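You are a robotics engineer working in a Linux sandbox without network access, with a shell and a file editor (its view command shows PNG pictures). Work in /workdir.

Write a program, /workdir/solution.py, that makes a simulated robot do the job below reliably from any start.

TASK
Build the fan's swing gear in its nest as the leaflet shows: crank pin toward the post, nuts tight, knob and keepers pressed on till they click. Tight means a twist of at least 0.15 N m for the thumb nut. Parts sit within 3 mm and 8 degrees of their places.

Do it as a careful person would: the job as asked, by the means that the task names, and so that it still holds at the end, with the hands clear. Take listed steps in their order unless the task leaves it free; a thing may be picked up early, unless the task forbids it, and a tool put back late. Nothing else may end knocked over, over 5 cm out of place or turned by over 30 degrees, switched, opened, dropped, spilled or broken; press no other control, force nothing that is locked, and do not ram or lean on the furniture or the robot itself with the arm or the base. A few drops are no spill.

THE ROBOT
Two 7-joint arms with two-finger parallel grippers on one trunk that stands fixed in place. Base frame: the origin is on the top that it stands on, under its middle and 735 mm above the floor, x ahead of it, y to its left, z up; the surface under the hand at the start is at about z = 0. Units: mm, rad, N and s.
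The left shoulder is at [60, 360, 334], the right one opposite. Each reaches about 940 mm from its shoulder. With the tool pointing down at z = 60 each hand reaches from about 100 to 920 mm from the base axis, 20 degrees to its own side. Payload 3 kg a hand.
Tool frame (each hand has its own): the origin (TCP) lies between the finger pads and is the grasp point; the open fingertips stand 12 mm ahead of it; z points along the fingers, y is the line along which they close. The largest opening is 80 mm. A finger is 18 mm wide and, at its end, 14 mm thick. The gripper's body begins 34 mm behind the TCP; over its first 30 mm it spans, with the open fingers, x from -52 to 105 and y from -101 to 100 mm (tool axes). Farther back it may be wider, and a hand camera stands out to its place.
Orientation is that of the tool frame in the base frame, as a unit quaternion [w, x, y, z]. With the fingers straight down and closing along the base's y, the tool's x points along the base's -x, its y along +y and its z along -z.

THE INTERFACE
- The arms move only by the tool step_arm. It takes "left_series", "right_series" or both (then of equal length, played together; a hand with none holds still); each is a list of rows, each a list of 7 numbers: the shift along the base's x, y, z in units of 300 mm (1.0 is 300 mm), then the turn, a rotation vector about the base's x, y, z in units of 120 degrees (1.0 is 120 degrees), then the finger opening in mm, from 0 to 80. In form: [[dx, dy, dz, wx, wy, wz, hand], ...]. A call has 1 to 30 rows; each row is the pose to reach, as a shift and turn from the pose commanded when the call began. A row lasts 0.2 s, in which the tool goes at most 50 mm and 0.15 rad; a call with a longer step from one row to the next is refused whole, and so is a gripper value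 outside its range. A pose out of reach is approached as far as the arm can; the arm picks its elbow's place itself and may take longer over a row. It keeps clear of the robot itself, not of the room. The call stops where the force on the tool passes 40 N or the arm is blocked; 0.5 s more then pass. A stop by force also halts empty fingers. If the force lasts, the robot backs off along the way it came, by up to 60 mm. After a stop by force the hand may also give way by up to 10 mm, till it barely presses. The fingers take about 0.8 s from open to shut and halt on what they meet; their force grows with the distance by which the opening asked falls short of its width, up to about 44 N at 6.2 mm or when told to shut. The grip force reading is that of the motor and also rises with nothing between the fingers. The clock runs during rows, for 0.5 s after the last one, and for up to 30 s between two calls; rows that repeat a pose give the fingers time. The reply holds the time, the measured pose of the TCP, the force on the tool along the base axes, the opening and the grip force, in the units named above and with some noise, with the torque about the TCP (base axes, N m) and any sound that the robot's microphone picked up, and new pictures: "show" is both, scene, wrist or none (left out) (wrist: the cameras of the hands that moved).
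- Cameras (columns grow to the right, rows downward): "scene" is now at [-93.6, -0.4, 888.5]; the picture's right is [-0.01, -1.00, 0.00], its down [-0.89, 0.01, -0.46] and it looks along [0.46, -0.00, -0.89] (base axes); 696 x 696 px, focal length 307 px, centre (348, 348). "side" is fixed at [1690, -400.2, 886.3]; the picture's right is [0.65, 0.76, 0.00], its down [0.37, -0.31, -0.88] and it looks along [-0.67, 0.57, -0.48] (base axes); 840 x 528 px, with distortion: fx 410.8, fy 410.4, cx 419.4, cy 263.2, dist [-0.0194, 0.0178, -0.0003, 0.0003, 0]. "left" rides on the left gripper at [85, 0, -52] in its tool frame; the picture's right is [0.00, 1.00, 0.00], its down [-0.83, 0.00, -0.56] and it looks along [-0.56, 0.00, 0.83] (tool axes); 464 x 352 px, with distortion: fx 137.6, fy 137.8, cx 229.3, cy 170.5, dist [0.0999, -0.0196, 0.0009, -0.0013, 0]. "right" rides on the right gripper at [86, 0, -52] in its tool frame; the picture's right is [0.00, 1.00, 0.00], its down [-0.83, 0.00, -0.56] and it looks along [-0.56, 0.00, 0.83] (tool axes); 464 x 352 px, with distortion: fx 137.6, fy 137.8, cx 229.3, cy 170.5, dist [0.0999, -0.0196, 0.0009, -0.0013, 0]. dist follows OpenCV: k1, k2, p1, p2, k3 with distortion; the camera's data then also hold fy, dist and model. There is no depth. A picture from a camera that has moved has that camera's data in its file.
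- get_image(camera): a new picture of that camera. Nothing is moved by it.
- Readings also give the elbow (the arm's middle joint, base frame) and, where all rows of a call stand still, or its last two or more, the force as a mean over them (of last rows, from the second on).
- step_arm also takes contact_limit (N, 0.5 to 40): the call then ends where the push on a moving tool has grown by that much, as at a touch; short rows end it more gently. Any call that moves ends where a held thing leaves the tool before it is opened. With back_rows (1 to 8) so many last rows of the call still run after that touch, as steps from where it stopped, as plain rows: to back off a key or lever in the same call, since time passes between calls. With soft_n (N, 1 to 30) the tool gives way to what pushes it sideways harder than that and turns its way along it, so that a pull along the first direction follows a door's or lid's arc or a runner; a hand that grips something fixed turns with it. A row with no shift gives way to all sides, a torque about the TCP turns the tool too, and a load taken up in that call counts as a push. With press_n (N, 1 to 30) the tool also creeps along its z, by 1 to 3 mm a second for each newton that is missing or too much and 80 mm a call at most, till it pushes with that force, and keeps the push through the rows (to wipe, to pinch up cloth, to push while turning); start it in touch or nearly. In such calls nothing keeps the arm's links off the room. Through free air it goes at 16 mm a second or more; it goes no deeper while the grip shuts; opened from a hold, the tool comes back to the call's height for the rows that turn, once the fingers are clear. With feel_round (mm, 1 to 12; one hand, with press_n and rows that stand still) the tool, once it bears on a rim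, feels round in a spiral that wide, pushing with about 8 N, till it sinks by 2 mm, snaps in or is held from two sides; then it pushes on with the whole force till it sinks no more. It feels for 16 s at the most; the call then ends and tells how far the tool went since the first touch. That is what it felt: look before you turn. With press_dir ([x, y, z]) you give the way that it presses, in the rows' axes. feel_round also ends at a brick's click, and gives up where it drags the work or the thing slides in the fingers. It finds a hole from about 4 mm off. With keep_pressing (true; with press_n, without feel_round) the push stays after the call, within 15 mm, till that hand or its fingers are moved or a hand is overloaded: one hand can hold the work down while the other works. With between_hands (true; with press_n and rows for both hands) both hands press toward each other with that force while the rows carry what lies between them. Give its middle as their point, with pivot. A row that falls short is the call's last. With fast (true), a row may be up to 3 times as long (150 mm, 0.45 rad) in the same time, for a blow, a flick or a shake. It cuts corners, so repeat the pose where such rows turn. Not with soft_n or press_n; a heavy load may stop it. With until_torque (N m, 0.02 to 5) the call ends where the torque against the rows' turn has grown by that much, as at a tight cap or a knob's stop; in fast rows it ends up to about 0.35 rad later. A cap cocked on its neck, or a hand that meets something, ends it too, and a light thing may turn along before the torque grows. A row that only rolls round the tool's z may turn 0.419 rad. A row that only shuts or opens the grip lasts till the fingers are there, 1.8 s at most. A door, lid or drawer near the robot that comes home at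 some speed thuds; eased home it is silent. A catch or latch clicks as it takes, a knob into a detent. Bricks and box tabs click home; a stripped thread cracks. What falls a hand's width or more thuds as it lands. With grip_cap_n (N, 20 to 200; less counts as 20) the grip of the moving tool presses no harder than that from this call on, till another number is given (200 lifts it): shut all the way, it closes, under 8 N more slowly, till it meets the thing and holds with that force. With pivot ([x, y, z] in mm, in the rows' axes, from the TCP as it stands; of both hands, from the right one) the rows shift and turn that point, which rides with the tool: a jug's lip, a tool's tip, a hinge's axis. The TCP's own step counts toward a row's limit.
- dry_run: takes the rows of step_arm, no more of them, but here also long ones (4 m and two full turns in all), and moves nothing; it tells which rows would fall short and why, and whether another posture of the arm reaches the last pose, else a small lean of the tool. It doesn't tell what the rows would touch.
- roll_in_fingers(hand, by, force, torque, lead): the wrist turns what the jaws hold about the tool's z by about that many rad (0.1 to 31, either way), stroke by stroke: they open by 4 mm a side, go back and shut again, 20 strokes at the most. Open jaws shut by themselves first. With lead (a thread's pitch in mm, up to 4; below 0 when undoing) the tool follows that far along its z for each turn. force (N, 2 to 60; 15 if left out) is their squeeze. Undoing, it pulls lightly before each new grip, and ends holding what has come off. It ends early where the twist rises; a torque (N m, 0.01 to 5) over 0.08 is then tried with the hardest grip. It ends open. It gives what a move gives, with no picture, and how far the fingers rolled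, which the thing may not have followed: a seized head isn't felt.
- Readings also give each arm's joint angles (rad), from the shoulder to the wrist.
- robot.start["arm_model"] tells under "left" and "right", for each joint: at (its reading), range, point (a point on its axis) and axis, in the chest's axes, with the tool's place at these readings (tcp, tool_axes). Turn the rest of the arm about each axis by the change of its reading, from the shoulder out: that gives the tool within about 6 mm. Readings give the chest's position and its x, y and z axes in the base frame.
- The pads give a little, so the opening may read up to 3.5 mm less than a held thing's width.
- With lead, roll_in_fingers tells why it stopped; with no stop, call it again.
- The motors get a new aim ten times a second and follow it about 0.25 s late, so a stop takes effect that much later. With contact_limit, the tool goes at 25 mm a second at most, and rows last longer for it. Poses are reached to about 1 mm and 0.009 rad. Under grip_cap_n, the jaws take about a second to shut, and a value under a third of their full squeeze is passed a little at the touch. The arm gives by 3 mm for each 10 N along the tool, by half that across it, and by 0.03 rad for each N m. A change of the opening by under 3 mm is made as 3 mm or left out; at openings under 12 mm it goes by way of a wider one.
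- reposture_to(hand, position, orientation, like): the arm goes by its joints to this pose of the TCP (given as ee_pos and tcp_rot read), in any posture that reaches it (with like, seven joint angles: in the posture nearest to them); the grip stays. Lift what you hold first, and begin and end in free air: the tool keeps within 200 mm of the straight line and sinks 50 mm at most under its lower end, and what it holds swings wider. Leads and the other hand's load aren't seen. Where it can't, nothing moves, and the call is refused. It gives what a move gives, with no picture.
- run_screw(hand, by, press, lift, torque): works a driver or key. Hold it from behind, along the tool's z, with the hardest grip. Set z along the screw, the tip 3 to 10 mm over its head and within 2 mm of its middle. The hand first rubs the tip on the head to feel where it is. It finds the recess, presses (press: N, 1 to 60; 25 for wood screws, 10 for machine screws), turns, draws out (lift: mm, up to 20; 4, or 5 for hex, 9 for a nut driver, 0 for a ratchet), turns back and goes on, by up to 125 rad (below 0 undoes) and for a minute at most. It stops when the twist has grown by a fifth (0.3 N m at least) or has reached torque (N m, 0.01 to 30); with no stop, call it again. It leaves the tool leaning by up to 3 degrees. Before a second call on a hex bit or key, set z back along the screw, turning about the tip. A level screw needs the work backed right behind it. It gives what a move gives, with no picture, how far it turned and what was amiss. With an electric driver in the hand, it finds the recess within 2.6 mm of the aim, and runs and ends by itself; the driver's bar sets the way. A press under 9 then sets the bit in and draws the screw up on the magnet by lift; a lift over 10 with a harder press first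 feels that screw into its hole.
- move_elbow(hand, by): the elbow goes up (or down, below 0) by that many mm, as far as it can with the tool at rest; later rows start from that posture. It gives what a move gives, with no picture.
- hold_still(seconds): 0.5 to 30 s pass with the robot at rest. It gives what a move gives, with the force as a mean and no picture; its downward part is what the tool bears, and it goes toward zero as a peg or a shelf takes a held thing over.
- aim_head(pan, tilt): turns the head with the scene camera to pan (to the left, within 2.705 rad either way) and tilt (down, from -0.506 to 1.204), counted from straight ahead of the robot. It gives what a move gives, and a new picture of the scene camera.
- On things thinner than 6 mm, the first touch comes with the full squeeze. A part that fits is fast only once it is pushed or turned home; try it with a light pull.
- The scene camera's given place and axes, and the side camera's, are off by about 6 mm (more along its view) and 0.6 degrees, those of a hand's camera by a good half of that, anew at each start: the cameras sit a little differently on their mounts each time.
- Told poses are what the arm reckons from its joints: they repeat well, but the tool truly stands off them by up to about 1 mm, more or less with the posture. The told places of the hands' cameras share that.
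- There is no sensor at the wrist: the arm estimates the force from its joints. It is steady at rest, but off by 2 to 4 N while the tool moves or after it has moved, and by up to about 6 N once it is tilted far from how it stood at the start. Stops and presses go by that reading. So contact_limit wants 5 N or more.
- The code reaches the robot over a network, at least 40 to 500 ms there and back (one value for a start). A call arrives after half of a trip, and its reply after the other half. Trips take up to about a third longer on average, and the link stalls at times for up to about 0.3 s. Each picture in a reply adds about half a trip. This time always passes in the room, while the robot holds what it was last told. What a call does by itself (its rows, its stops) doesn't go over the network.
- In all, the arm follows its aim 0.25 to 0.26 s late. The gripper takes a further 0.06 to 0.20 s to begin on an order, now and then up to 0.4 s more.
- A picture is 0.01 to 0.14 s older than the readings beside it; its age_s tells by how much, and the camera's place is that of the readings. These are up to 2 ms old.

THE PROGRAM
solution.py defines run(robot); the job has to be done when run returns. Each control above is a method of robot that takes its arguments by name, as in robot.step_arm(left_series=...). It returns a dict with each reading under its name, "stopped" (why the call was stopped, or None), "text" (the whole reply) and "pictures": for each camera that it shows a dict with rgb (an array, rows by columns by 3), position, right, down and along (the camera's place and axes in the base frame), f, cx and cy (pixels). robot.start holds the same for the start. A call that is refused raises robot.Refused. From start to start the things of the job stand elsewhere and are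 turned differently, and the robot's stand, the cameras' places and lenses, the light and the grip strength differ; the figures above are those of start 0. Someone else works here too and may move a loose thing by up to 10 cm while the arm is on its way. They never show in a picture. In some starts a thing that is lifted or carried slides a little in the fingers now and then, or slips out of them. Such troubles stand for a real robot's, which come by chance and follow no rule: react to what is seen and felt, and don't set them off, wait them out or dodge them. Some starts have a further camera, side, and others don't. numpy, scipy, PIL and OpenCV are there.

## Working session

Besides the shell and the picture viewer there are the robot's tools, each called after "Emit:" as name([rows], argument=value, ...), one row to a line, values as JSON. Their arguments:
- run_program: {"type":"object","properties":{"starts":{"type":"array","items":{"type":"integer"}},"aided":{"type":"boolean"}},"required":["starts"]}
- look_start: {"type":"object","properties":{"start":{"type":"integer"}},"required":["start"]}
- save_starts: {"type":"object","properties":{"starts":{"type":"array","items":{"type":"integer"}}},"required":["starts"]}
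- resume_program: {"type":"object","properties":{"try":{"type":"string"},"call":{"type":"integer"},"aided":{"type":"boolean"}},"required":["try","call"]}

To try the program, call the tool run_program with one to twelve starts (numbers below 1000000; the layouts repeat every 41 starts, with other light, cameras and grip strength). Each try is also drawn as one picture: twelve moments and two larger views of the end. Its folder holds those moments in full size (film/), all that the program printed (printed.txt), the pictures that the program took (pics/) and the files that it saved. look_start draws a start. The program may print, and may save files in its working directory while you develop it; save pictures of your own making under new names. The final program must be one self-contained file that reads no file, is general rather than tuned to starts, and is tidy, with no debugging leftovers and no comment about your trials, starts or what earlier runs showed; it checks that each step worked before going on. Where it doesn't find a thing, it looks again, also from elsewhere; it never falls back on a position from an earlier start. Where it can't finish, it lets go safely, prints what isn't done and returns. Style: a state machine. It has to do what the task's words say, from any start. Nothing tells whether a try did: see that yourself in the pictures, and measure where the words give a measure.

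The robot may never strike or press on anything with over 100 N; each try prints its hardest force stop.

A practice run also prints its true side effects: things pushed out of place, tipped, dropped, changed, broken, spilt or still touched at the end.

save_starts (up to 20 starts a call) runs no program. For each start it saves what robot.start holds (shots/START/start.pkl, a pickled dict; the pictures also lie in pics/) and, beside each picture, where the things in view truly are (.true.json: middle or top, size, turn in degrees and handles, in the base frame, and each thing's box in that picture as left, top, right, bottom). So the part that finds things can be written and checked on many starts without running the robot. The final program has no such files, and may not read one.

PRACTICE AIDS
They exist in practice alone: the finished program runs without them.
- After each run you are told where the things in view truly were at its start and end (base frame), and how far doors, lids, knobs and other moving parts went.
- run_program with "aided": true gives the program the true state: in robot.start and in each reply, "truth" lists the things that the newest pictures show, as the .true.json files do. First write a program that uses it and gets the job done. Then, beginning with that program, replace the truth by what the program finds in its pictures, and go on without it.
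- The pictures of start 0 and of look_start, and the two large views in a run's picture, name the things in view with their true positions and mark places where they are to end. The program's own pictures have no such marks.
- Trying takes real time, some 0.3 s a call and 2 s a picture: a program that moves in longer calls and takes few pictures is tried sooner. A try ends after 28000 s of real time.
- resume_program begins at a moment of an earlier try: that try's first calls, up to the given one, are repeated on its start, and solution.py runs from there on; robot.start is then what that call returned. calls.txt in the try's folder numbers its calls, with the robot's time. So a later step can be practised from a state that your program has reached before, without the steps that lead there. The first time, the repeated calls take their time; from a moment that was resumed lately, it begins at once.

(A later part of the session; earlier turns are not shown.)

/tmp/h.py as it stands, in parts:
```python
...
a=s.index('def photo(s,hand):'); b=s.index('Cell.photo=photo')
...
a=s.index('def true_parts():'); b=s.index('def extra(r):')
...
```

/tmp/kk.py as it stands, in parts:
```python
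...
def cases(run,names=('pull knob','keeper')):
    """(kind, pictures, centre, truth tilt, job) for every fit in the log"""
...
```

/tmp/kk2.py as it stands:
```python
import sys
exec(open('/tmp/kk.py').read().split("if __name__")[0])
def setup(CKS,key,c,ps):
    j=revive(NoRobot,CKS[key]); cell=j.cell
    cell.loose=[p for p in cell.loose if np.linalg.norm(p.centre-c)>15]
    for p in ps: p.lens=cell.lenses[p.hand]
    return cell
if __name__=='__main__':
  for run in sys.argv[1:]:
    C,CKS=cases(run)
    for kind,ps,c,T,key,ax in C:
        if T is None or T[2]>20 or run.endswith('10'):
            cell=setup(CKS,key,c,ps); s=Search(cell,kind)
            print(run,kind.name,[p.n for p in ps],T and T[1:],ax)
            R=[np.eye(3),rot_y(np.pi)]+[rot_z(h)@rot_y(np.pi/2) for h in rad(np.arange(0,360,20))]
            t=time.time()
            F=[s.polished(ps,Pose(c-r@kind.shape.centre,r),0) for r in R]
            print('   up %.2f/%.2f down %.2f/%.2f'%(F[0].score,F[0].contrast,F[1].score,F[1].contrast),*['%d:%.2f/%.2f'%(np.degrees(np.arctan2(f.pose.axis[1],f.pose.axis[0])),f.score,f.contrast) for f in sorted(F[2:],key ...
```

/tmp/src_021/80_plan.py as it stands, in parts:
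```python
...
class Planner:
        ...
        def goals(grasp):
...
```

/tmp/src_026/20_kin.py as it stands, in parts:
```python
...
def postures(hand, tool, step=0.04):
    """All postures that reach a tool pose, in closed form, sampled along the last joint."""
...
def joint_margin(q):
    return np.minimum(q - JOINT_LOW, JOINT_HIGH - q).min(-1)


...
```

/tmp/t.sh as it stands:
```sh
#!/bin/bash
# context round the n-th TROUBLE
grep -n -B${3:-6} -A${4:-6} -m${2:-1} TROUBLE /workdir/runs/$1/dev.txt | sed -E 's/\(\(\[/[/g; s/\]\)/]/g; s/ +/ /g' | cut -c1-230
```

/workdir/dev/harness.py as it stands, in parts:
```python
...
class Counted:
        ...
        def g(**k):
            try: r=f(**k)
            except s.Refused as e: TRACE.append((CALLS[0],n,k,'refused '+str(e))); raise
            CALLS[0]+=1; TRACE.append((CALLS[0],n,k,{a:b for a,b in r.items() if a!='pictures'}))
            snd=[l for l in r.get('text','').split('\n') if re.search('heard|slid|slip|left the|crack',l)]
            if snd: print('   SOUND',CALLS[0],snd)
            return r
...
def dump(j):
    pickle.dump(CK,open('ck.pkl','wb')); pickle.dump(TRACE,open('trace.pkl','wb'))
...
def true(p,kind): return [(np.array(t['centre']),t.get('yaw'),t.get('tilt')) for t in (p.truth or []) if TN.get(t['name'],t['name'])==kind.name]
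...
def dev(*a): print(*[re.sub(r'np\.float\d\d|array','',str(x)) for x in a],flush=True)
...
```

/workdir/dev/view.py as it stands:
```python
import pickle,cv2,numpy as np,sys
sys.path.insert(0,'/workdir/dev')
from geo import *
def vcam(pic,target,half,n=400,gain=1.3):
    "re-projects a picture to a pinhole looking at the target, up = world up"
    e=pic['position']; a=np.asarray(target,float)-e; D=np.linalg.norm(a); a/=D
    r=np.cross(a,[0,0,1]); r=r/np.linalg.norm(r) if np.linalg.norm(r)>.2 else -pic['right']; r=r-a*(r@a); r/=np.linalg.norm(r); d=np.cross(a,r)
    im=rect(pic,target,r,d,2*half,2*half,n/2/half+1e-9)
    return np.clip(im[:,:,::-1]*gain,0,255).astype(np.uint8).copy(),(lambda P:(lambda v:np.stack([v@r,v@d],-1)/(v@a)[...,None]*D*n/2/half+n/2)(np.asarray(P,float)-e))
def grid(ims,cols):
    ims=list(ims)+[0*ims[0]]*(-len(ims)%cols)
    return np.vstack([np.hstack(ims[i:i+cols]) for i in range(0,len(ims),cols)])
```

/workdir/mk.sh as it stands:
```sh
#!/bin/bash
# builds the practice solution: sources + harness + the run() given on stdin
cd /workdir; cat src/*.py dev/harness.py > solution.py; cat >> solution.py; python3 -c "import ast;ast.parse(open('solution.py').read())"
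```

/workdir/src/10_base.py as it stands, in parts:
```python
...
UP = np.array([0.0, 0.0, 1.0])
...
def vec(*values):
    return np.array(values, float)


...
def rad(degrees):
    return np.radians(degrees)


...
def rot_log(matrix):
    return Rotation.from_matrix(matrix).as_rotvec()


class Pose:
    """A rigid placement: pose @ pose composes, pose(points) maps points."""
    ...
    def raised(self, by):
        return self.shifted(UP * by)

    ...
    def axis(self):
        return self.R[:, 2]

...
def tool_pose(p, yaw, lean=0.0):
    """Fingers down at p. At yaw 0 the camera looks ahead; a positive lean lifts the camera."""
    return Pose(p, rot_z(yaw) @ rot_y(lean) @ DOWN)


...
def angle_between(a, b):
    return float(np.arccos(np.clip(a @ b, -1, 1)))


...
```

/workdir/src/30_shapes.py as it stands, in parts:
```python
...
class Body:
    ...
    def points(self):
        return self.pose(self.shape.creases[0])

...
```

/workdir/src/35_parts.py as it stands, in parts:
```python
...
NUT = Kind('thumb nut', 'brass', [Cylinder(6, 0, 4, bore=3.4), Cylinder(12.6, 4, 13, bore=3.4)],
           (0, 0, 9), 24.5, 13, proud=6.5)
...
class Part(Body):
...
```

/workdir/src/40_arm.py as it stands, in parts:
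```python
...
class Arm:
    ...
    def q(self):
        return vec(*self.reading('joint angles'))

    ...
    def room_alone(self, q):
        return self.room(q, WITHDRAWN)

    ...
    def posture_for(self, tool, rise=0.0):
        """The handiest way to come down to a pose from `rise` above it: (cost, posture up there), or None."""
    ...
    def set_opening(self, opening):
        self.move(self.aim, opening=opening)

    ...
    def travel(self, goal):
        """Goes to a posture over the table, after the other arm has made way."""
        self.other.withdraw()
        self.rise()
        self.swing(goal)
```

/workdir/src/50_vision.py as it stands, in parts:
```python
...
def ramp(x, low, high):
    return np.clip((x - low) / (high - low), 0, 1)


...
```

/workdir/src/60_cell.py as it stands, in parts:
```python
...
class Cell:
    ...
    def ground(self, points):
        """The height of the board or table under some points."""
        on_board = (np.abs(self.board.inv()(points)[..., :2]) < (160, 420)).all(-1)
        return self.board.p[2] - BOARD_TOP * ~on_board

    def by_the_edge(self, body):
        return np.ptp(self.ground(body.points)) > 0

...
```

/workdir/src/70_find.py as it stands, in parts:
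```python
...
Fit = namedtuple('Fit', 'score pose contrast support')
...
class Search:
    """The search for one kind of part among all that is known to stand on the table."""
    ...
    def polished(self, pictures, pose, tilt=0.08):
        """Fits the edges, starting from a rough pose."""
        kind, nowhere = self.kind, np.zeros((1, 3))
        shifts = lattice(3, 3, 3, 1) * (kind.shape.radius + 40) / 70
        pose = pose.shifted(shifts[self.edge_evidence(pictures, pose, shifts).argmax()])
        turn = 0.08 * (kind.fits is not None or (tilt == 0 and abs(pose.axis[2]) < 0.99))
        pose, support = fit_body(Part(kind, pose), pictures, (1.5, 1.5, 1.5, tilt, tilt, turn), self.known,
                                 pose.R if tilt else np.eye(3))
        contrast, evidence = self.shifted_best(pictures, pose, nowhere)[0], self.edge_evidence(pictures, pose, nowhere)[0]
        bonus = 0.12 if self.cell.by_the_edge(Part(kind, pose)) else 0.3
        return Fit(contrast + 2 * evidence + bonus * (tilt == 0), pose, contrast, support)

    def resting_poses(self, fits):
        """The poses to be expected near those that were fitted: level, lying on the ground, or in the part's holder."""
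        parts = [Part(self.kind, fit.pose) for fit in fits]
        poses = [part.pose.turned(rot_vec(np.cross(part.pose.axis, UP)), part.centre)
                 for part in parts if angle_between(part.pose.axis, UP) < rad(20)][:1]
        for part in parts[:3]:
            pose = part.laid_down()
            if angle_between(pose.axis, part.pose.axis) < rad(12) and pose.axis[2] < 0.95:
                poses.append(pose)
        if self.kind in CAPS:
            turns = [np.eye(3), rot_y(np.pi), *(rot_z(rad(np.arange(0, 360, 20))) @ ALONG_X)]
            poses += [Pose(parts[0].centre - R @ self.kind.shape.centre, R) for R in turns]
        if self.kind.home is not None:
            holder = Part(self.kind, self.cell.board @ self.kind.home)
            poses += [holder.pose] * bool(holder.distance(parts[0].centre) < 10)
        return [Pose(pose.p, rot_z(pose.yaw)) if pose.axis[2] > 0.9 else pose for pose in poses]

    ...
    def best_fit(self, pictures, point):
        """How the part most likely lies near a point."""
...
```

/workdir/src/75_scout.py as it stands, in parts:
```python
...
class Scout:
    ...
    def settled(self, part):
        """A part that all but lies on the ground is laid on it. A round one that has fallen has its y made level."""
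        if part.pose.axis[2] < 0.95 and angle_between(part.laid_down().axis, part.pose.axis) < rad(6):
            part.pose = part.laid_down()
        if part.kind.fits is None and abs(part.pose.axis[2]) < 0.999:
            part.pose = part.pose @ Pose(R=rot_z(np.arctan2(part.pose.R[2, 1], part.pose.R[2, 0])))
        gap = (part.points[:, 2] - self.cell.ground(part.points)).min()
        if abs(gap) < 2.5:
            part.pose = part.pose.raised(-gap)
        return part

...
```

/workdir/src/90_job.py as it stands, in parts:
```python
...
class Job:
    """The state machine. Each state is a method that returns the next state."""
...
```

```bash
cd /workdir; /tmp/t.sh 029_start13 2 7 14; 
```

```text
68-[147] t=296 cpu=56 pic=38 step 0 worm shaft: approach
69- near [ 0.96 0.01 -0.04] [-0. 0. 0.03] 0.86 [295.74 220.21 25.87] [[295., 220., 26.], -90.0, 0)]
70-[155] t=317 cpu=56 pic=39 step 0 worm shaft: grip
71- width 12.5 [0.6 0.4 0.3] [-0.24 -0.06 0.36]
72- in hand TRUE [[ 0.94, 0.06, -0.38], (-90.0, 0))]
73-[158] t=320 cpu=57 pic=40 step 0 worm shaft: carry
74- SOUND 160 ['stopped (right hand): the held thing left the tool; the commanded pose is now the measured one']
75: TROUBLE 0 the right arm was stopped: stopped (right hand): the held thing left the tool; the commanded pose is now the measured one
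76-[160] t=323 cpu=57 pic=40 step 0 worm shaft: recover
77-[162] t=325 cpu=57 pic=40 step 0 worm shaft: survey
78- sighting worm shaft [213.45 229.81 16.91] 0.59
79- inspect worm shaft [215.85 227.41 16.91] 0.55
80- inspect worm shaft [215.85 227.41 23.91] 0.52
81- fit worm shaft [248.76 227.06 27.2 ] [ 0.98 -0.01 0.21] 6 [1.25 0.65 0.81] [[248., 227., 27.], -96.0, 28)]
82-[169] t=338 cpu=60 pic=43 step 0 worm shaft: choose
83- plan 3.41 True right [213.37 227.48 28.27] yaw -1 lean -4 -> [320.26 101.57 41.33] yaw -0 lean 8
84-[169] t=338 cpu=66 pic=43 step 0 worm shaft: approach
85- near [ 0.66 -0.12 -0.2 ] [ 0. 0. -0.12] 0.9 [249.42 226.95 26.93] [[248., 227., 27.], -96.0, 28)]
86-[174] t=356 cpu=66 pic=44 step 0 worm shaft: grip
87- width 12.5 [ 1.2 0.1 -0.6] [-0.23 -0.34 -0.07]
88- in hand TRUE [[ 1.19, 0.57, -0.03], (-96.0, 28))]
89-[177] t=360 cpu=66 pic=45 step 0 worm shaft: carry
--
373- pressed 15 [ 1.55 -0.64 13.93] [-2.3 4.4 13.9] ['heard: snap']
374- eased [ 1.65 -0.44 14.03] [-2.7 2.2 6.8]
375-[560] t=1459 cpu=316 pic=129 step 12 keeper: release
376-[561] t=1461 cpu=316 pic=129 step 12 keeper: verify
377- near seat [ 0.57 -0.18 0.16] [ 0.03 -0.35 0. ] 0.85 TRUE [[0.35, 0.28, 0.13], (-49.0, 0))]
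378-[569] t=1474 cpu=317 pic=131 step 12 keeper: next_step
379-[569] t=1474 cpu=317 pic=131 step 13 keeper: choose
380: TROUBLE 13 no grip on the keeper
381-[569] t=1474 cpu=321 pic=131 step 13 keeper: recover
382-[570] t=1481 cpu=321 pic=131 step 13 keeper: survey
383- sighting keeper [ 388.23 -373.78 16.91] 0.65
384- inspect keeper [ 389.53 -375.07 4.91] 0.67
385- inspect keeper [ 389.53 -376.36 11.91] 0.6
386- end 1 0.97 1.06
387- end 1 0.65 1.09
388- fit keeper [ 390.1 -376.87 5.44] [0. 0. 1.] 0 [1.6 0.71 0.74] [[ 390., -377., 6.], -116.0, 0)]
389- inspect keeper [ 389.53 -376.36 11.91] 0.61
390- end 1 0.97 1.05
391- end 1 0.65 1.08
392- end 1 0.69 1.01
393- fit keeper [ 390.19 -376.97 5.51] [0. 0. 1.] 0 [1.45 0.62 0.7 ] [[ 390., -377., 6.], -116.0, 0)]
394-[584] t=1516 cpu=326 pic=135 step 13 keeper: choose
```

```bash
cd /workdir; ls runs | grep -E "start13$"; cat > /tmp/k6.py <<'E'
import pickle,sys,numpy as np
from scipy.spatial.transform import Rotation
np.set_printoptions(precision=1,suppress=True)
for run in sys.argv[3:]:
  try: T=pickle.load(open(f'/workdir/runs/{run}/trace.pkl','rb'))
  except Exception as e: print(run,'no trace'); continue
  print(run,len(T))
  for n,name,k,r in T:
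    if isinstance(r,str) or name!='step_arm': continue
    for h in('left','right'):
        p=np.array(r[h+'_ee_pos'])
        if h+'_series' in k and np.hypot(p[0]-float(sys.argv[1]),p[1]-float(sys.argv[2]))<15 and p[2]<35:
            w,x,y,z=r[h+'_tcp_rot']; R=Rotation.from_quat([x,y,z,w]).as_matrix()
            print('  ',n,h,p,'yaw',round(np.degrees(np.arctan2(-R[0,1],R[1,1]))),'lean',round(np.degrees(np.arcsin(R[2,0]))),r[h+'_grip_width'],np.array(r[h+'_joint angles']))
E
python3 /tmp/k6.py 204 -385 017_start0 020_start0 021_start0 022_start0 023_start0; python3 /tmp/k6.py 390 -377 $(ls runs | grep -E "start13$"); tail -3 runs/021_start0/dev.txt runs/020_start0/dev.txt | cut -c1-150
```

```text
020_start13
026_start13
029_start13
017_start0 55
020_start0 167
021_start0 382
022_start0 no trace
023_start0 no trace
020_start13 160
026_start13 295
029_start13 712tail: option used in invalid context -- 3
```

```bash
cd /workdir; grep -l -i "dry" runs/*/calls.txt | head -5; f=$(grep -l -i "dry" runs/*/calls.txt | tail -1); grep -i dry $f | head -3 | cut -c1-300; head -c 1500 $(dirname $f)/printed.txt; cat > /tmp/k7.py <<'E'
exec(open('/workdir/dev/load.py').read())
import json,collections
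D=collections.defaultdict(list)
for s in range(20):
    fs=glob.glob(f'/workdir/shots/{s}/pics/*.true.json'); T={}
    for f in fs:
        d=json.load(open(f)); d=d if isinstance(d,list) else d.get('things',d)
        for t in d: T[t['name'],tuple(t['centre'])]=t
    b=[k[1] for k in T if k[0]=='swing gear board']
    if not b: print('no board',s); continue
    for (n,c),t in T.items(): D[n].append((s,c[0],c[1]-b[0][1],c[2],b[0][1],t.get('tilt')))
for n,v in D.items():
    if n in('thumb nut','pull knob','link keeper','clutch spring','gear case lid','worm gear','idler gear','crank gear'):
        print(n,' '.join(f'{s}:({x:.0f},{y:.0f}{"t" if z<10 else ""}{"/%d"%t if t else ""})' for s,x,y,z,b,t in v))
print([(v[0],v[4]) for v in D['swing gear board']])
E
ls shots; python3 /tmp/k7.py
```

```text
runs/004_start0/calls.txt
runs/006_start1/calls.txt
runs/007_start1/calls.txt
runs/008_start1/calls.txt
34 72.7 s dry_run
35 72.9 s dry_run
36 73.1 s dry_run
case True [358.13 -50.42  12.  ] -0.6389324169149551
support 0.796164333820343 [360.03 -49.95  11.95] 0.06395262183161604 [(array([ 0.33, -0.87, -0.36]), array([0.23, 0.22, 0.11])), (array([-0.9 ,  1.65, -8.37]), array([0.02, 0.26, 0.03]))] 2.111312541 59.2
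5 0 -40 17 (1, 278, "robot's body", '8.0', '0.035')
5 0 -30 17 (5, 231, "robot's body", '7.0', '0.0')
5 0 -15 17 (6, 226, "robot's body", '9.0', '0.0')
5 0 0 17 (8, 212, "robot's body", '9.0', '0.0')
5 0 0 70 (8, 212, 'he other arm', '9.0', '0.0')
5 0 0 140 (13, 174, 'he other arm', '6.0', '0.0')
5 0 20 17 (12, 182, "robot's body", '7.0', '0.0')
5 0 35 17 (16, 153, "robot's body", '6.0', '0.0')
5 0 50 17 (1, 293, 'is stretched', '23.0', '0.14')
5 0 50 70 (1, 278, 'is stretched', '8.0', '0.087')
5 0 50 140 (22, 112, "robot's body", '7.0', '0.0')
5 0 60 17 (1, 308, 'is stretched', '38.0', '0.314')
5 -30 -40 17 (4, 238, "robot's body", '7.0', '0.0')
5 -30 -30 17 (8, 213, "robot's body", '10.0', '0.0')
5 -30 -15 17 (8, 207, "robot's body", '4.0', '0.0')
5 -30 0 17 (10, 195, "robot's body", '6.0', '0.0')
5 -30 0 70 (10, 195, "robot's body", '6.0', '0.0')
5 -30 0 140 (14, 168, 'he other arm', '7.0', '0.0')
5 -30 20 17 (13, 174, "robot's body", '6.0', '0.0')
5 -30 35 17 (1, 320, 'is stretched', '50.0', '0.227')
5 -30 50 17 (1, 344, 'is stretched', '74.0', '0.489')
5 -30 50 70 (1, 314, 'is stretched', '44.0', '0.471')
5 -30 50 140 (1, 276, 'is stretched', '6.0', '0.489')
5 -30 60 17 (1, 352, 'is stretched', '82.0', '0.646')
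5 -60 0
1
10
11
12
13
14
15
16
17
18
19
2
3
4
5
6
7
8
9
no board 5
no board 6
no board 8
no board 13
no board 18
idler gear 0:(428,247) 1:(405,369) 2:(312,331) 3:(318,367) 4:(389,341) 7:(360,308) 9:(294,229) 10:(490,311) 11:(390,359) 12:(311,415) 14:(344,340) 15:(314,345) 16:(484,230) 17:(407,404) 19:(367,355)
crank gear 0:(338,264) 1:(361,262) 2:(374,367) 3:(463,295) 4:(269,300) 7:(447,359) 9:(409,255) 10:(362,419) 11:(348,245) 12:(487,312) 14:(452,316) 15:(324,253) 16:(463,312) 17:(504,258) 19:(332,249)
worm gear 0:(417,194) 1:(499,78) 2:(460,62) 3:(414,-133) 4:(424,53) 7:(444,-125) 9:(436,121) 10:(377,206) 11:(475,179) 12:(501,48) 14:(478,193) 15:(487,-65) 16:(491,47) 17:(335,217) 19:(474,91)
gear case lid 0:(430,-225) 1:(430,-225) 2:(437,-265) 3:(435,-289) 4:(359,-400) 7:(442,-260) 9:(409,-283) 10:(481,-306) 11:(431,-376) 12:(421,-224) 14:(472,-312) 15:(471,-279) 16:(436,-274) 17:(446,-340) 19:(414,-291)
thumb nut 0:(259,-153) 0:(140,-299t) 1:(238,-195) 2:(299,-228) 2:(134,-266t) 3:(212,-183) 3:(192,-311/57) 4:(234,-149) 4:(59,-323t) 7:(214,-239) 7:(276,-411) 9:(140,-156t/32) 9:(231,-434/90) 10:(215,-251) 10:(253,-401) 11:(294,-132) 11:(279,-356) 12:(213,-228) 12:(276,-293) 14:(276,-109) 14:(255,-397) 15:(178,-188/90) 15:(240,-418) 16:(213,-224) 16:(243,-414) 17:(293,-263) 19:(291,-302)
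pull knob 0:(204,-435t) 1:(189,-295t) 2:(249,-387) 3:(241,-403) 4:(206,-309) 7:(176,-333t) 9:(190,-383) 10:(185,-400t) 11:(203,-273) 12:(269,-443t) 14:(175,-349t) 15:(212,-371) 16:(218,-280) 17:(261,-318) 19:(251,-305)
link keeper 0:(477,-323) 0:(331,-428t) 1:(363,-386) 1:(416,-313) 2:(413,-411) 2:(440,-365) 3:(415,-412) 3:(423,-381) 4:(409,-289) 7:(420,-357) 7:(343,-413) 9:(312,-376) 9:(312,-331) 10:(405,-466t) 10:(374,-375) 11:(471,-283) 11:(415,-245) 12:(429,-343) 15:(367,-426t) 15:(367,-311) 16:(349,-471t) 16:(447,-472t) 17:(470,-220) 17:(335,-355) 19:(410,-362) 19:(449,-367)
clutch spring 15:(244,-203)
[(0, 50.0), (1, -50.0), (2, 50.0), (3, 50.0), (4, 100.0), (7, 50.0), (9, 50.0), (10, 0.0), (11, -50.0), (12, -50.0), (14, 100.0), (15, -100.0), (16, 50.0), (17, -50.0), (19, 50.0)]
```

```bash
cd /workdir; for s in 42 46 52; do echo == $s; grep -n -B7 -A1 "TROUBLE.*left the tool" runs/029_start$s/dev.txt | grep -vE "^[0-9]+-\[|SOUND" | sed -E 's/\(\(\[/[/g; s/\]\)/]/g; s/ +/ /g' | cut -c1-200; done; echo; grep -l "left the tool" runs/02*/dev.txt; grep -n "TROUBLE" runs/029_start46/dev.txt | cut -c1-150
```

```text
== 42
139- near [-0.21 0.3 -0.31] [ 0. 0. -1.13] 0.76 [360.57 212.45 43.09] [[361., 212., 44.], -36.0, 0)]
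141- width 20.9 [ 0.9 -1.9 1.2] [ 0.23 -0.15 0.16]
142- in hand TRUE [[ 1.32, -0.83, -0.82], (-36.0, 0))]
145: TROUBLE 4 the right arm did not get through: stopped in row 4 (right hand): the held thing left the tool; the commanded pose is now the measured one
--
230- near [ 0.09 -0.54 0.03] [0. 0. 0.] 0.84 [ 238.34 -246.42 18.28] [[ 238., -245., 19.], -55.0, 0), [ 201., -479., 9.], -6.0, 33)]
232- width 24.1 [-0.6 -0.2 0.8] [ 0.06 -0.48 -0.28]
233- in hand TRUE [[ 1.73, -1.29, -0.76], (-55.0, 0))]
236: TROUBLE 8 the left arm did not get through: stopped in row 4 (left hand): the held thing left the tool; the commanded pose is now the measured one
== 46
231- near [ 0.72 -0.27 -0.06] [0. 0. 0.] 0.88 [ 279.6 -277.18 18.18] [[153., -77., 7.], -1.0, 0), [ 279., -277., 19.], -15.0, 0)]
233- width 23.9 [-0.5 -1.7 2.8] [0.5 0.58 0.12]
234- in hand TRUE [[ 0.2 , 0.38, -1.19], (-14.0, 0))]
237: TROUBLE 8 the left arm did not get through: stopped in row 4 (left hand): the held thing left the tool; the commanded pose is now the measured one
== 52
299- near [-0.87 0.23 -0.02] [0. 0. 0.] 0.84 [ 202. -322.91 20.52] [[ 203., -323., 21.], 135.0, 0)]
301- width 18.8 [-3. -0.5 2.2] [-0.1 -0.19 0.24]
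302- in hand TRUE [[ 0.79, 0.14, -0.65], (135.0, 0))]
305: TROUBLE 11 the left arm was stopped: stopped (left hand): the held thing left the tool; the commanded pose is now the measured one

runs/024_start15/dev.txt
runs/026_start13/dev.txt
runs/026_start2/dev.txt
runs/027_start5/dev.txt
runs/029_start13/dev.txt
runs/029_start17/dev.txt
runs/029_start41/dev.txt
runs/029_start42/dev.txt
runs/029_start46/dev.txt
runs/029_start52/dev.txt
237:  TROUBLE 8 the left arm did not get through: stopped in row 4 (left hand): the held thing left the tool; the commanded pose is now the measured o
342:  TROUBLE 9 the nut does not get tight
391:  TROUBLE 9 the nut does not get tight
440:  TROUBLE 9 the nut does not get tight
489:  TROUBLE 9 the nut does not get tight
```

```bash
cd /workdir; sed -n '286,346p' runs/029_start46/dev.txt | sed -E 's/\(\(\[/[/g; s/\]\)/]/g; s/ +/ /g' | cut -c1-170 | awk '/twist/{printf "%s", $0; next} {print}'; echo ...; sed -n '346,352p;484,510p' runs/029_start46/dev.txt | sed -E 's/\(\(\[/[/g; s/\]\)/]/g; s/ +/ /g' | cut -c1-170| awk '/twist/{printf "%s", $0; next} {print}'
```

```text
 in hand TRUE [[ 0.12, 0.16, -2.75], (-1.0, 180))]
 case [-0.06 0.6 -0.05] 0.59 error [ -0.05 0.84 -21.08] [ 0.12 0.2 -0.16]
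 in hand TRUE [[-0.94, 0.54, -2.89], (-1.0, 179))]
 case [-0.23 0.67 0.24] 0.59 error [ -0.09 -0.53 -16.64] [-0.27 -0.12 -0.14]
 in hand TRUE [[-0.66, 0.14, -2.94], (-1.0, 180))]
 case [-0.01 0.59 0.19] 0.57 error [ 0.59 0.32 -17.63] [0.09 0.21 0.37]
[467] t=1045 cpu=311 pic=113 step 9 thumb nut: insert
 short by 8.5 [ 0.46 -0.36] [0.1 0.2 2.9]
 felt, short by -3.2 [ 0.36 -0.36] [1.2 0.5 2.1] ["left joints allow a turn about the tool's z of: [4.538, -2.618]", 'the left tool went since the first touch: [-0.1, 0.2
[470] t=1052 cpu=311 pic=113 step 9 thumb nut: screw
 rolled 19.897 False [-1.24 0.07 14.57]
 rolled 15.708 False [-0.94 0.57 20.97]
 rolled 4.416 False [-1.44 0.17 14.97]
[476] t=1209 cpu=311 pic=113 step 9 thumb nut: tighten
 twist 2.0 0.06 23.2 33.1 [ 0.06 -0.13 14.97] -1.333 drop 0.0
 twist 0.12 0.11 23.2 33.4 [ 0.16 0.07 14.97] -1.442 drop 0.01
 twist 0.12 0.02 23.2 33.0 [ 0.06 0.07 14.87] -1.543 drop -0.01
 twist 0.12 0.03 23.2 32.9 [ 0.06 0.17 14.87] -1.649 drop -0.01
 twist 0.12 0.19 23.2 33.5 [-0.04 0.07 14.77] -1.749 drop 0.01
 twist 0.12 0.2 23.2 32.9 [-0.24 0.07 14.77] -1.85 drop 0.01
 twist 0.12 -0.01 23.2 33.2 [ 0.06 0.37 14.67] -1.953 drop -0.01
 twist 2.0 0.11 23.8 33.4 [ 0.36 -0.03 14.47] -1.372 drop 0.0
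 twist 0.12 0.07 23.8 33.4 [ 0.06 -0.23 14.37] -1.473 drop -0.02
 twist 0.12 -0.03 23.8 32.9 [-0.04 -0.13 14.27] -1.581 drop -0.01
 twist 0.12 0.11 23.8 33.0 [ 0.06 -0.03 14.27] -1.681 drop -0.02
 twist 0.12 -0.03 23.8 33.5 [-0.14 -0.13 14.17] -1.785 drop -0.01
 twist 0.12 0.14 23.5 33.1 [ 0.56 0.07 15.37] -1.895 drop -0.02
 twist 0.12 0.12 23.4 33.0 [ 0.56 -0.13 15.47] -1.998 drop 0.08
 twist 2.0 0.15 24.1 32.4 [ 0.46 -0.13 14.37] -1.37 drop 0.03
 twist 0.12 0.19 24.1 33.1 [ 0.16 0.37 14.27] -1.477 drop 0.0
 twist 0.12 0.16 24.1 32.6 [ 0.36 0.57 14.37] -1.587 drop 0.0
 twist 0.12 -0.01 24.1 33.1 [ 0.36 0.47 14.27] -1.696 drop 0.01
 twist 0.12 -0.01 24.1 33.1 [ 0.26 0.47 14.27] -1.796 drop 0.0
 twist 0.12 0.07 24.1 32.4 [ 0.16 0.37 14.17] -1.894 drop 0.03
 twist 0.12 0.16 23.9 33.0 [ 0.16 -0.13 15.47] -2.007 drop -0.07
 TROUBLE 9 the nut does not get tight
[548] t=1326 cpu=311 pic=113 step 9 thumb nut: recover
[550] t=1329 cpu=311 pic=113 step 9 thumb nut: verify
 near seat [ 0.36 0.21 -2.27] [ 0.25 -1.07 -0. ] 0.82 TRUE [[81.96, -0.63, -0.43], (21.0, 0)), [-0.04, 0.37, 0.57], (113.0, 180))]
[557] t=1342 cpu=312 pic=115 step 9 thumb nut: screw
...
[557] t=1342 cpu=312 pic=115 step 9 thumb nut: screw
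 rolled 3.002 False [-0.34 0.47 15.27]
[563] t=1362 cpu=312 pic=115 step 9 thumb nut: tighten
 twist 2.0 0.04 23.8 33.4 [-0.04 -0.13 14.77] -1.405 drop -0.01
 twist 0.12 0.2 23.8 32.6 [-0.04 -0.23 14.77] -1.508 drop -0.01
 drop 0.0
 twist 0.12 0.14 23.8 33.2 [-0.34 -0.43 14.57] -1.904 drop -0.01
 twist 0.12 0.15 23.8 32.5 [-0.24 -0.33 14.47] -2.012 drop 0.01
 TROUBLE 9 the nut does not get tight
[812] t=1793 cpu=314 pic=119 step 9 thumb nut: recover
[814] t=1795 cpu=314 pic=119 step 9 thumb nut: verify
 near seat [ 0.25 0.14 -2.89] [ 0.02 -0.77 -0. ] 0.81 TRUE [[81.96, 0.37, -0.43], (29.0, 0)), [-0.04, 0.37, 0.57], (-17.0, 180))]
[821] t=1808 cpu=315 pic=121 step 9 thumb nut: screw
 rolled 3.002 False [-0.94 0.07 14.87]
[827] t=1829 cpu=315 pic=121 step 9 thumb nut: tighten
 twist 2.0 0.06 23.9 32.8 [-0.44 0.07 15.07] -1.401 drop -0.01
 twist 0.12 0.14 23.9 32.6 [-0.54 0.07 14.97] -1.501 drop 0.0
 twist 0.12 0.13 23.9 32.9 [-0.44 0.07 14.97] -1.609 drop 0.01
 twist 0.12 0.09 23.9 32.8 [-0.24 -0.03 14.97] -1.716 drop -0.01
 twist 0.12 0.22 23.9 33.2 [-0.44 -0.23 14.87] -1.817 drop 0.06
 twist 0.12 0.08 23.9 33.2 [-0.54 -0.33 14.77] -1.923 drop 0.0
 twist 0.12 0.16 23.6 33.0 [-0.14 -0.23 15.67] -2.028 drop 0.03
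 twist 2.0 0.06 23.6 33.2 [-0.14 0.17 15.47] -1.368
```

```bash
cd /workdir; sed -n '237,285p' runs/029_start46/dev.txt | grep -vE "twist|drop|rolled|case|in hand"| sed -E 's/\(\(\[/[/g; s/\]\)/]/g; s/ +/ /g' | cut -c1-190; sed -n '510,560p' runs/029_start46/dev.txt | grep -E "twist|drop|^\[|near seat" | awk '/twist/{printf "%s %s %s", $1,$2,$3; next} {print}' | cut -c1-150 | tail -12
```

```text
 TROUBLE 8 the left arm did not get through: stopped in row 4 (left hand): the held thing left the tool; the commanded pose is now the measured one
[388] t=765 cpu=302 pic=98 step 8 thumb nut: recover
[390] t=768 cpu=302 pic=98 step 8 thumb nut: survey
 sighting thumb nut [ 281.12 -238.95 16.73] 0.65
 inspect thumb nut [ 281.12 -238.95 16.73] 0.57
 inspect thumb nut [ 281.12 -238.95 16.73] 0.57
 fit thumb nut [ 280.74 -238.44 15.36] [0. 0. 1.] 72 [1.61 0.86 0.63] [[153., -77., 7.], -1.0, 0), [ 281., -239., 19.], 1.0, 180)]
[401] t=785 cpu=304 pic=101 step 8 thumb nut: choose
 plan 1.26 True left [153.08 -76.59 14.73] yaw -72 lean 0 -> [401.04 50.07 74.73] yaw 0 lean 0
[401] t=785 cpu=308 pic=101 step 8 thumb nut: approach
 near [-0.09 -0.54 0.22] [0. 0. 0.] 0.7 [152.99 -77.13 6.45] [[153., -77., 7.], -1.0, 0), [ 281., -239., 19.], 1.0, 180)]
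[407] t=801 cpu=308 pic=102 step 8 thumb nut: grip
 width 23.2 [0.1 0. 1.4] [ 0.11 0.43 -0.25]
[410] t=804 cpu=308 pic=103 step 8 thumb nut: carry
[413] t=810 cpu=308 pic=103 step 8 thumb nut: align
[419] t=815 cpu=308 pic=106 step 8 thumb nut: insert
 short by 6.44 [-0.1 0.14] [-0.4 0. 3.9]
[420] t=817 cpu=308 pic=106 step 8 thumb nut: screw
[426] t=972 cpu=308 pic=106 step 8 thumb nut: tighten
[441] t=1003 cpu=308 pic=106 step 8 thumb nut: verify
 near seat [-0.09 -0.22 0.87] [-0.42 -0.26 -0. ] 0.8 TRUE [[-0.18, -0.26, 0.09], (21.0, 0)), [-120.18, -289.26, -46.91], (1.0, 180))]
[450] t=1019 cpu=309 pic=108 step 8 thumb nut: next_step
[450] t=1019 cpu=309 pic=108 step 9 thumb nut: choose
 plan 1.23 True left [ 280.74 -238.44 26.36] yaw -38 lean 0 -> [319.04 50. 77.23] yaw -40 lean 0
[450] t=1019 cpu=310 pic=108 step 9 thumb nut: approach
 near [-0.03 0.23 -0.34] [0. 0. 0.] 0.76 [ 280.71 -238.21 15.02] [[401., 50., 66.], 21.0, 0), [ 281., -239., 19.], 1.0, 180)]
[455] t=1032 cpu=310 pic=109 step 9 thumb nut: grip
 width 23.3 [0.6 0.6 3.2] [ 0.19 -0.19 -0.22]
[458] t=1035 cpu=310 pic=110 step 9 thumb nut: carry
[461] t=1041 cpu=310 pic=110 step 9 thumb nut: align
[904] t=1952 cpu=317 pic=127 step 10 link: carry
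[907] t=1957 cpu=317 pic=127 step 10 link: align
[913] t=1962 cpu=317 pic=130 step 10 link: insert
[916] t=1968 cpu=317 pic=130 step 10 link: release
[917] t=1970 cpu=317 pic=130 step 10 link: verify
  near seat [-0.27  0.41  0.75] [ 0.15 -1.5  -0.8 ] 0.83 TRUE [(([0.04, 0.79, 0.63]), (-91.0, 0))]
[923] t=1980 cpu=318 pic=132 step 10 link: next_step
[923] t=1980 cpu=318 pic=132 step 11 pull knob: choose
[923] t=1980 cpu=324 pic=132 step 11 pull knob: approach
[927] t=1996 cpu=324 pic=133 step 11 pull knob: grip
[930] t=1999 cpu=324 pic=134 step 11 pull knob: carry
[933] t=2005 cpu=324 pic=134 step 11 pull knob: align
```

```bash
cd /workdir; cat > /tmp/fz.py <<'E'
import re,glob,collections,numpy as np,sys
G=collections.defaultdict(list)
for f in sum([glob.glob(f'/workdir/runs/{r}*/dev.txt') for r in sys.argv[1:]],[]):
    for l in open(f):
        l=re.sub(r' +',' ',l.strip())
        m=re.match(r'fit (.*?) \[(.*?)\] \[(.*?)\] (\S+) \[(.*?)\] (.*)',l)
        if not m: continue
        c=np.array([float(x) for x in m[2].split()]); az=float(m[3].split()[2]); sc=[float(x) for x in m[5].split()]
        T=[(np.array([float(x) for x in a.split(',')]),int(t)) for a,t in re.findall(r'\(\[([^\]]*)\]\), \S+ (\d+)\)',m[6])]
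        T=[(p,t) for p,t in T if np.linalg.norm(p-c)<7]
        if T and sc[0]>.75:
            G[m[1]].append((c[2]-T[0][0][2],np.degrees(np.arccos(az)),T[0][1],f.split('/')[3]))
for k,v in G.items():
    z=np.array([x[0] for x in v if x[2]==0]); print(k,len(z),np.percentile(z,[0,5,50,95,100]).round(1) if len(z) else '')
    print('     ',[(round(float(a),1),round(b),t,r[1:3]+r[9:]) for a,b,t,r in v if k in('thumb nut','worm gear','idler gear','lid') and (t>0 or b>3)])
E
python3 /tmp/fz.py 024 025 026 027 028 029
```

```text
lid 39 [-0.8 -0.6 -0.1  0.8  1.5]
      [(-0.5, 14, 13, '246'), (-0.4, 14, 13, '266'), (0.4, 14, 14, '2811'), (0.6, 14, 14, '2811')]
crank gear 35 [-1.4 -1.3 -0.6  0.1  0.1]
      []
idler gear 44 [-0.7 -0.3  0.5  1.1  1.5]
      [(0.0, 52, 50, '2815')]
worm gear 41 [-0.5 -0.4  0.1  1.1  1.4]
      []
thumb nut 91 [-0.8 -0.7  0.2  1.3  1.7]
      [(-0.4, 92, 90, '2415'), (0.9, 91, 90, '2415'), (0.7, 32, 32, '249'), (0.8, 97, 90, '249'), (1.2, 95, 90, '249'), (1.2, 91, 90, '249'), (1.5, 27, 29, '2617'), (1.3, 28, 29, '2617'), (2.1, 27, 29, '2617'), (1.7, 27, 29, '2617'), (2.2, 27, 29, '2617'), (1.9, 27, 29, '2617'), (1.9, 28, 29, '2617'), (2.3, 27, 29, '2617'), (1.9, 27, 29, '2617'), (1.3, 57, 57, '273'), (0.1, 32, 33, '271'), (-0.0, 90, 90, '2815'), (0.5, 0, 14, '2815'), (1.0, 166, 166, '2810'), (-0.1, 180, 180, '288'), (-1.3, 180, 180, '288'), (-0.2, 31, 33, '2942'), (1.3, 32, 29, '2917'), (2.0, 180, 180, '2917'), (1.2, 180, 180, '2917'), (0.9, 180, 180, '2917'), (1.0, 180, 180, '2917'), (1.2, 180, 180, '2917'), (0.5, 180, 180, '2917'), (0.9, 180, 180, '2917'), (1.0, 180, 180, '2917'), (-3.6, 0, 180, '2946'), (0.5, 57, 57, '2944')]
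keeper 116 [-1.4 -1.1 -0.1  1.5  2.2]
      []
pull knob 69 [-1.1 -0.8  0.2  1.3  1.8]
      []
clutch spring 38 [-1.  -0.6  0.7  2.7  3.1]
      []
idler axle 4 [-1.2 -1.1 -0.8  0.6  0.8]
      []
worm shaft 2 [-0.9 -0.9 -0.3  0.4  0.4]
      []
clutch spindle 2 [-1.2 -1.2 -1.2 -1.2 -1.2]
      []
link 13 [-0.5 -0.5 -0.3  0.4  0.4]
      []
```

```bash
cd /workdir; python3 - <<'E'
s=open('src/70_find.py').read()
s=s.replace('''        bonus = 0.12 if self.cell.by_the_edge(Part(kind, pose)) else 0.3
        return Fit(contrast + 2 * evidence + bonus * (tilt == 0), pose, contrast, support)
''','''        return Fit(contrast + 2 * evidence + self.likelihood(Part(kind, pose), tilt == 0), pose, contrast, support)

    def likelihood(self, part, resting):
        """A part is likely to rest on the ground, and cannot lie in it."""
        if self.cell.by_the_edge(part):
            return 0.12 * resting
        gap = self.cell.height_of(part)
        return 0.3 * resting * ramp(gap, 4.5, 3) - 0.3 * ramp(gap, -1.3, -3)
''')
s=s.replace('''                 for part in parts if angle_between(part.pose.axis, UP) < rad(20)][:1]
''','''                 for part in parts if angle_between(part.pose.axis, UP) < rad(20)][:1]
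        if self.kind is NUT:
            poses += [pose @ NUT.flip.raised(4) for pose in poses]
''')
open('src/70_find.py','w').write(s)
s=open('src/60_cell.py').read()
s=s.replace('''    def by_the_edge(self, body):''','''    def height_of(self, body):
        """How far a body is above the ground."""
        return (body.points[:, 2] - self.ground(body.points)).min()

    def by_the_edge(self, body):''')
open('src/60_cell.py','w').write(s)
s=open('src/75_scout.py').read()
s=s.replace("gap = (part.points[:, 2] - self.cell.ground(part.points)).min()","gap = self.cell.height_of(part)")
open('src/75_scout.py','w').write(s)
E
cat > /tmp/kk4.py <<'E'
import sys
exec(open('/tmp/kk2.py').read().split("if __name__=='__main__':\n  for")[0])
def dev(*a): pass
for run in sys.argv[2:]:
    C,CKS=cases(run,sys.argv[1].split(','))
    for kind,ps,c,T,key,ax in C[:5]:
        if T is None: continue
        cell=setup(CKS,key,c,ps); s=Search(cell,kind)
        got=[]; old=s.polished
        def pol(*a):
            f=old(*a); got.append(f); return f
        s.polished=pol
        f=s.best_fit(ps,c+np.random.normal(0,1,3))
        other=max([g.score for g in got if g.pose.axis@f.pose.axis<0.5],default=0)
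        print(run,kind.name,[p.n for p in ps],'true',T[2],'fit',round(np.degrees(np.arccos(f.pose.axis[2].clip(-1,1)))),np.round([f.score,f.contrast,f.support],2),'lead %.2f'%(f.score-other),Part(kind,f.pose).centre-T[0],flush=True)
E
time python3 /tmp/kk4.py "thumb nut" 029_start46 029_start17 029_start42 028_start10 028_start8 029_start13
```

```text
029_start46 thumb nut [23, 24] true 0 fit 0 [1.74 0.92 0.81] lead 0.56 [-0.12  0.09  0.01]
029_start46 thumb nut [25, 26] true 0 fit 0 [1.7  0.91 0.79] lead 0.51 [0.09 0.42 0.22]
029_start46 thumb nut [99, 100] true 180 fit 180 [1.6  0.88 0.5 ] lead 0.26 [-0.4   0.64  0.21]
029_start17 thumb nut [23, 24] true 0 fit 0 [1.68 0.9  0.9 ] lead 0.50 [-0.2  -0.62  1.3 ]
029_start17 thumb nut [25, 26] true 29 fit 31 [1.27 0.76 0.71] lead 0.30 [0.49 0.36 1.23]
029_start17 thumb nut [96, 97] true 180 fit 180 [1.62 0.8  0.63] lead 0.14 [1.19 0.43 2.  ]
029_start17 thumb nut [99, 100] true 180 fit 180 [1.79 0.84 0.74] lead 0.41 [ 0.2  -0.64  1.17]
029_start17 thumb nut [102, 103] true 180 fit 180 [1.77 0.85 0.71] lead 0.42 [-0.04 -0.68  0.89]
029_start42 thumb nut [23, 24] true 0 fit 0 [1.76 0.88 0.82] lead 0.45 [ 0.25 -0.89 -0.72]
029_start42 thumb nut [90, 91] true 0 fit 0 [1.73 0.88 0.83] lead 0.44 [-0.1  -1.12 -0.68]
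029_start42 thumb nut [101, 102] true 0 fit 0 [1.59 0.69 0.84] lead 0.51 [-0.37 -0.02 -0.42]
028_start10 thumb nut [23, 24] true 0 fit 0 [1.73 0.89 0.9 ] lead 0.48 [-0.26 -0.15  0.05]
028_start10 thumb nut [25, 26] true 0 fit 0 [1.71 0.91 0.86] lead 0.51 [-0.17 -0.25 -0.18]
028_start10 thumb nut [62, 63] true 166 fit 167 [1.57 0.9  0.6 ] lead 0.01 [ 0.24 -0.27  1.  ]
028_start8 thumb nut [23, 24] true 0 fit 0 [1.46 0.86 0.78] lead 0.15 [-0.57 -0.67 -0.84]
028_start8 thumb nut [25, 26] true 0 fit 0 [1.7  0.9  0.84] lead 0.52 [0.27 0.35 0.29]
028_start8 thumb nut [123, 124] true 0 fit 0 [1.72 0.88 0.81] lead 0.45 [ 0.12 -0.05 -0.09]
028_start8 thumb nut [125, 126] true 0 fit 0 [1.48 0.87 0.87] lead 0.11 [ 0.14  0.25 -0.23]
028_start8 thumb nut [185, 186] true 0 fit 0 [1.74 0.9  0.86] lead 0.46 [0.26 0.34 0.04]
029_start13 thumb nut [23, 24] true 0 fit 0 [1.43 0.89 0.71] lead 0.22 [0.09 0.04 0.37]
029_start13 thumb nut [25, 26] true 0 fit 0 [1.7  0.86 0.78] lead 0.46 [0.39 0.25 0.22]
real	0m18.207s
user	0m17.747s
sys	0m0.360s
```

```bash
cd /workdir; ./mk.sh <<'E'
def run(robot):
    j=Job(Counted(robot)); c=j.cell; c.board=c.case.pose=Pose((360,50,12)); out=[]; t0=time.time()
    for hand in ('right','left'):
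      a=c.arms[hand]; a.set_opening(34)
      for bearing in rad([-15,30]):
        d=vec(np.cos(bearing),np.sin(bearing),0); at=lambda r,z: vec(60,-360,z)+r*d
        for yaw in rad([0,25,50,80,130,155,180,-155,-130,-80,-50,-25]):
          for lean in rad([-30,-12,10,30,45,58]):
            best=None
            for r in range(190,90,-4):
                tool=tool_pose(at(r,25),yaw+bearing,lean); q=postures(hand,tool,0.08); q=q[(joint_margin(q)>0.04)&(q[:,3]>0.65)&(np.abs(q[:,2])<1.7)]
                if len(q) and a.room_alone(q).max()>-3: best=r
            if best is None or best>165: continue
            f=a.posture_for(tool_pose(at(best+14,25),yaw+bearing,lean),125)
            if not f: continue
            try: c.travel(hand,f[1])
            except (Trouble,robot.Refused) as e: continue
            rows=[]; goals=[]
            for r,z in [(best+14,70),(best+14,25)]+[(best+14-2*i,25) for i in range(1,15)]:
                g=tool_pose(at(r,z),yaw+bearing,lean); goals.append((g.p,g.R))
                rows.append([*((g.p-a.aim.p)/300).tolist(),*(rot_log(g.R@a.aim.R.T)/rad(120)).tolist(),34.0])
            try: rep=robot.dry_run(**{hand+'_series':rows})
            except robot.Refused as e: continue
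            out.append(dict(hand=hand,bearing=bearing,yaw=yaw,lean=lean,best=best,q=a.q,goals=goals,text=rep['text']))
    pickle.dump(out,open('probe.pkl','wb')); print(len(out)); print(out[3]['text'][:900])
E
```

```text
(no output)
```

Emit:
run_program(starts=[0])

```text
start 0: the program ran to its end; ended at 72 s after 55 calls; force stops 0; side effects: none; picture: runs/030_start0/film.png
truly, at the start (base frame, mm): worm shaft middle [294.0, 220.0, 26.0], turned -90.0 degrees; clutch spindle middle [270.0, 300.0, 44.0], turned -90.0 degrees; idler gear middle [428.0, 297.0, 23.0], turned 142.0 degrees; crank gear middle [338.0, 314.0, 44.0], turned -12.0 degrees; worm gear middle [417.0, 244.0, 20.0], turned 165.0 degrees; gear case lid middle [430.0, -175.0, 23.0], turned -90.0 degrees; swing link middle [335.0, -150.0, 23.0], turned -90.0 degrees; thumb nut middle [259.0, -103.0, 19.0], turned -156.0 degrees; thumb nut middle [140.0, -249.0, 7.0], turned 85.0 degrees; pull knob middle [204.0, -385.0, 9.0], turned 158.0 degrees; link keeper middle [477.0, -273.0, 18.0], turned -108.0 degrees; link keeper middle [331.0, -378.0, 6.0], turned -165.0 degrees; swing gear leaflet middle [632.0, 50.0, 133.0], turned -90.0 degrees; gear case middle [360.0, 32.0, 45.0], turned -90.0 degrees; swing gear board middle [360.0, 50.0, 14.0], turned -90.0 degrees
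truly, at the end (base frame, mm): worm shaft middle [294.0, 220.0, 26.0], turned -90.0 degrees; clutch spindle middle [270.0, 300.0, 44.0], turned -90.0 degrees; idler gear middle [428.0, 297.0, 23.0], turned 142.0 degrees; crank gear middle [338.0, 314.0, 44.0], turned -12.0 degrees; worm gear middle [417.0, 244.0, 20.0], turned 165.0 degrees; gear case lid middle [430.0, -175.0, 23.0], turned -90.0 degrees; swing link middle [335.0, -150.0, 23.0], turned -90.0 degrees; thumb nut middle [259.0, -103.0, 19.0], turned -156.0 degrees; thumb nut middle [140.0, -249.0, 7.0], turned 85.0 degrees; pull knob middle [204.0, -385.0, 9.0], turned 158.0 degrees; link keeper middle [477.0, -273.0, 18.0], turned -108.0 degrees; link keeper middle [331.0, -378.0, 6.0], turned -165.0 degrees; gear case middle [360.0, 32.0, 45.0], turned -90.0 degrees; swing gear board middle [360.0, 50.0, 14.0], turned -90.0 degrees
23
right hand would fall short: row 12, 13, 14, 15, 16 (row 12: the arm would meet the robot's body; short by 3.0 mm and 0.0 rad; no clear posture reaches the last pose from here; it does with the tool turned by [0.017, 0.227, 0.14] rad about the base axes)
```

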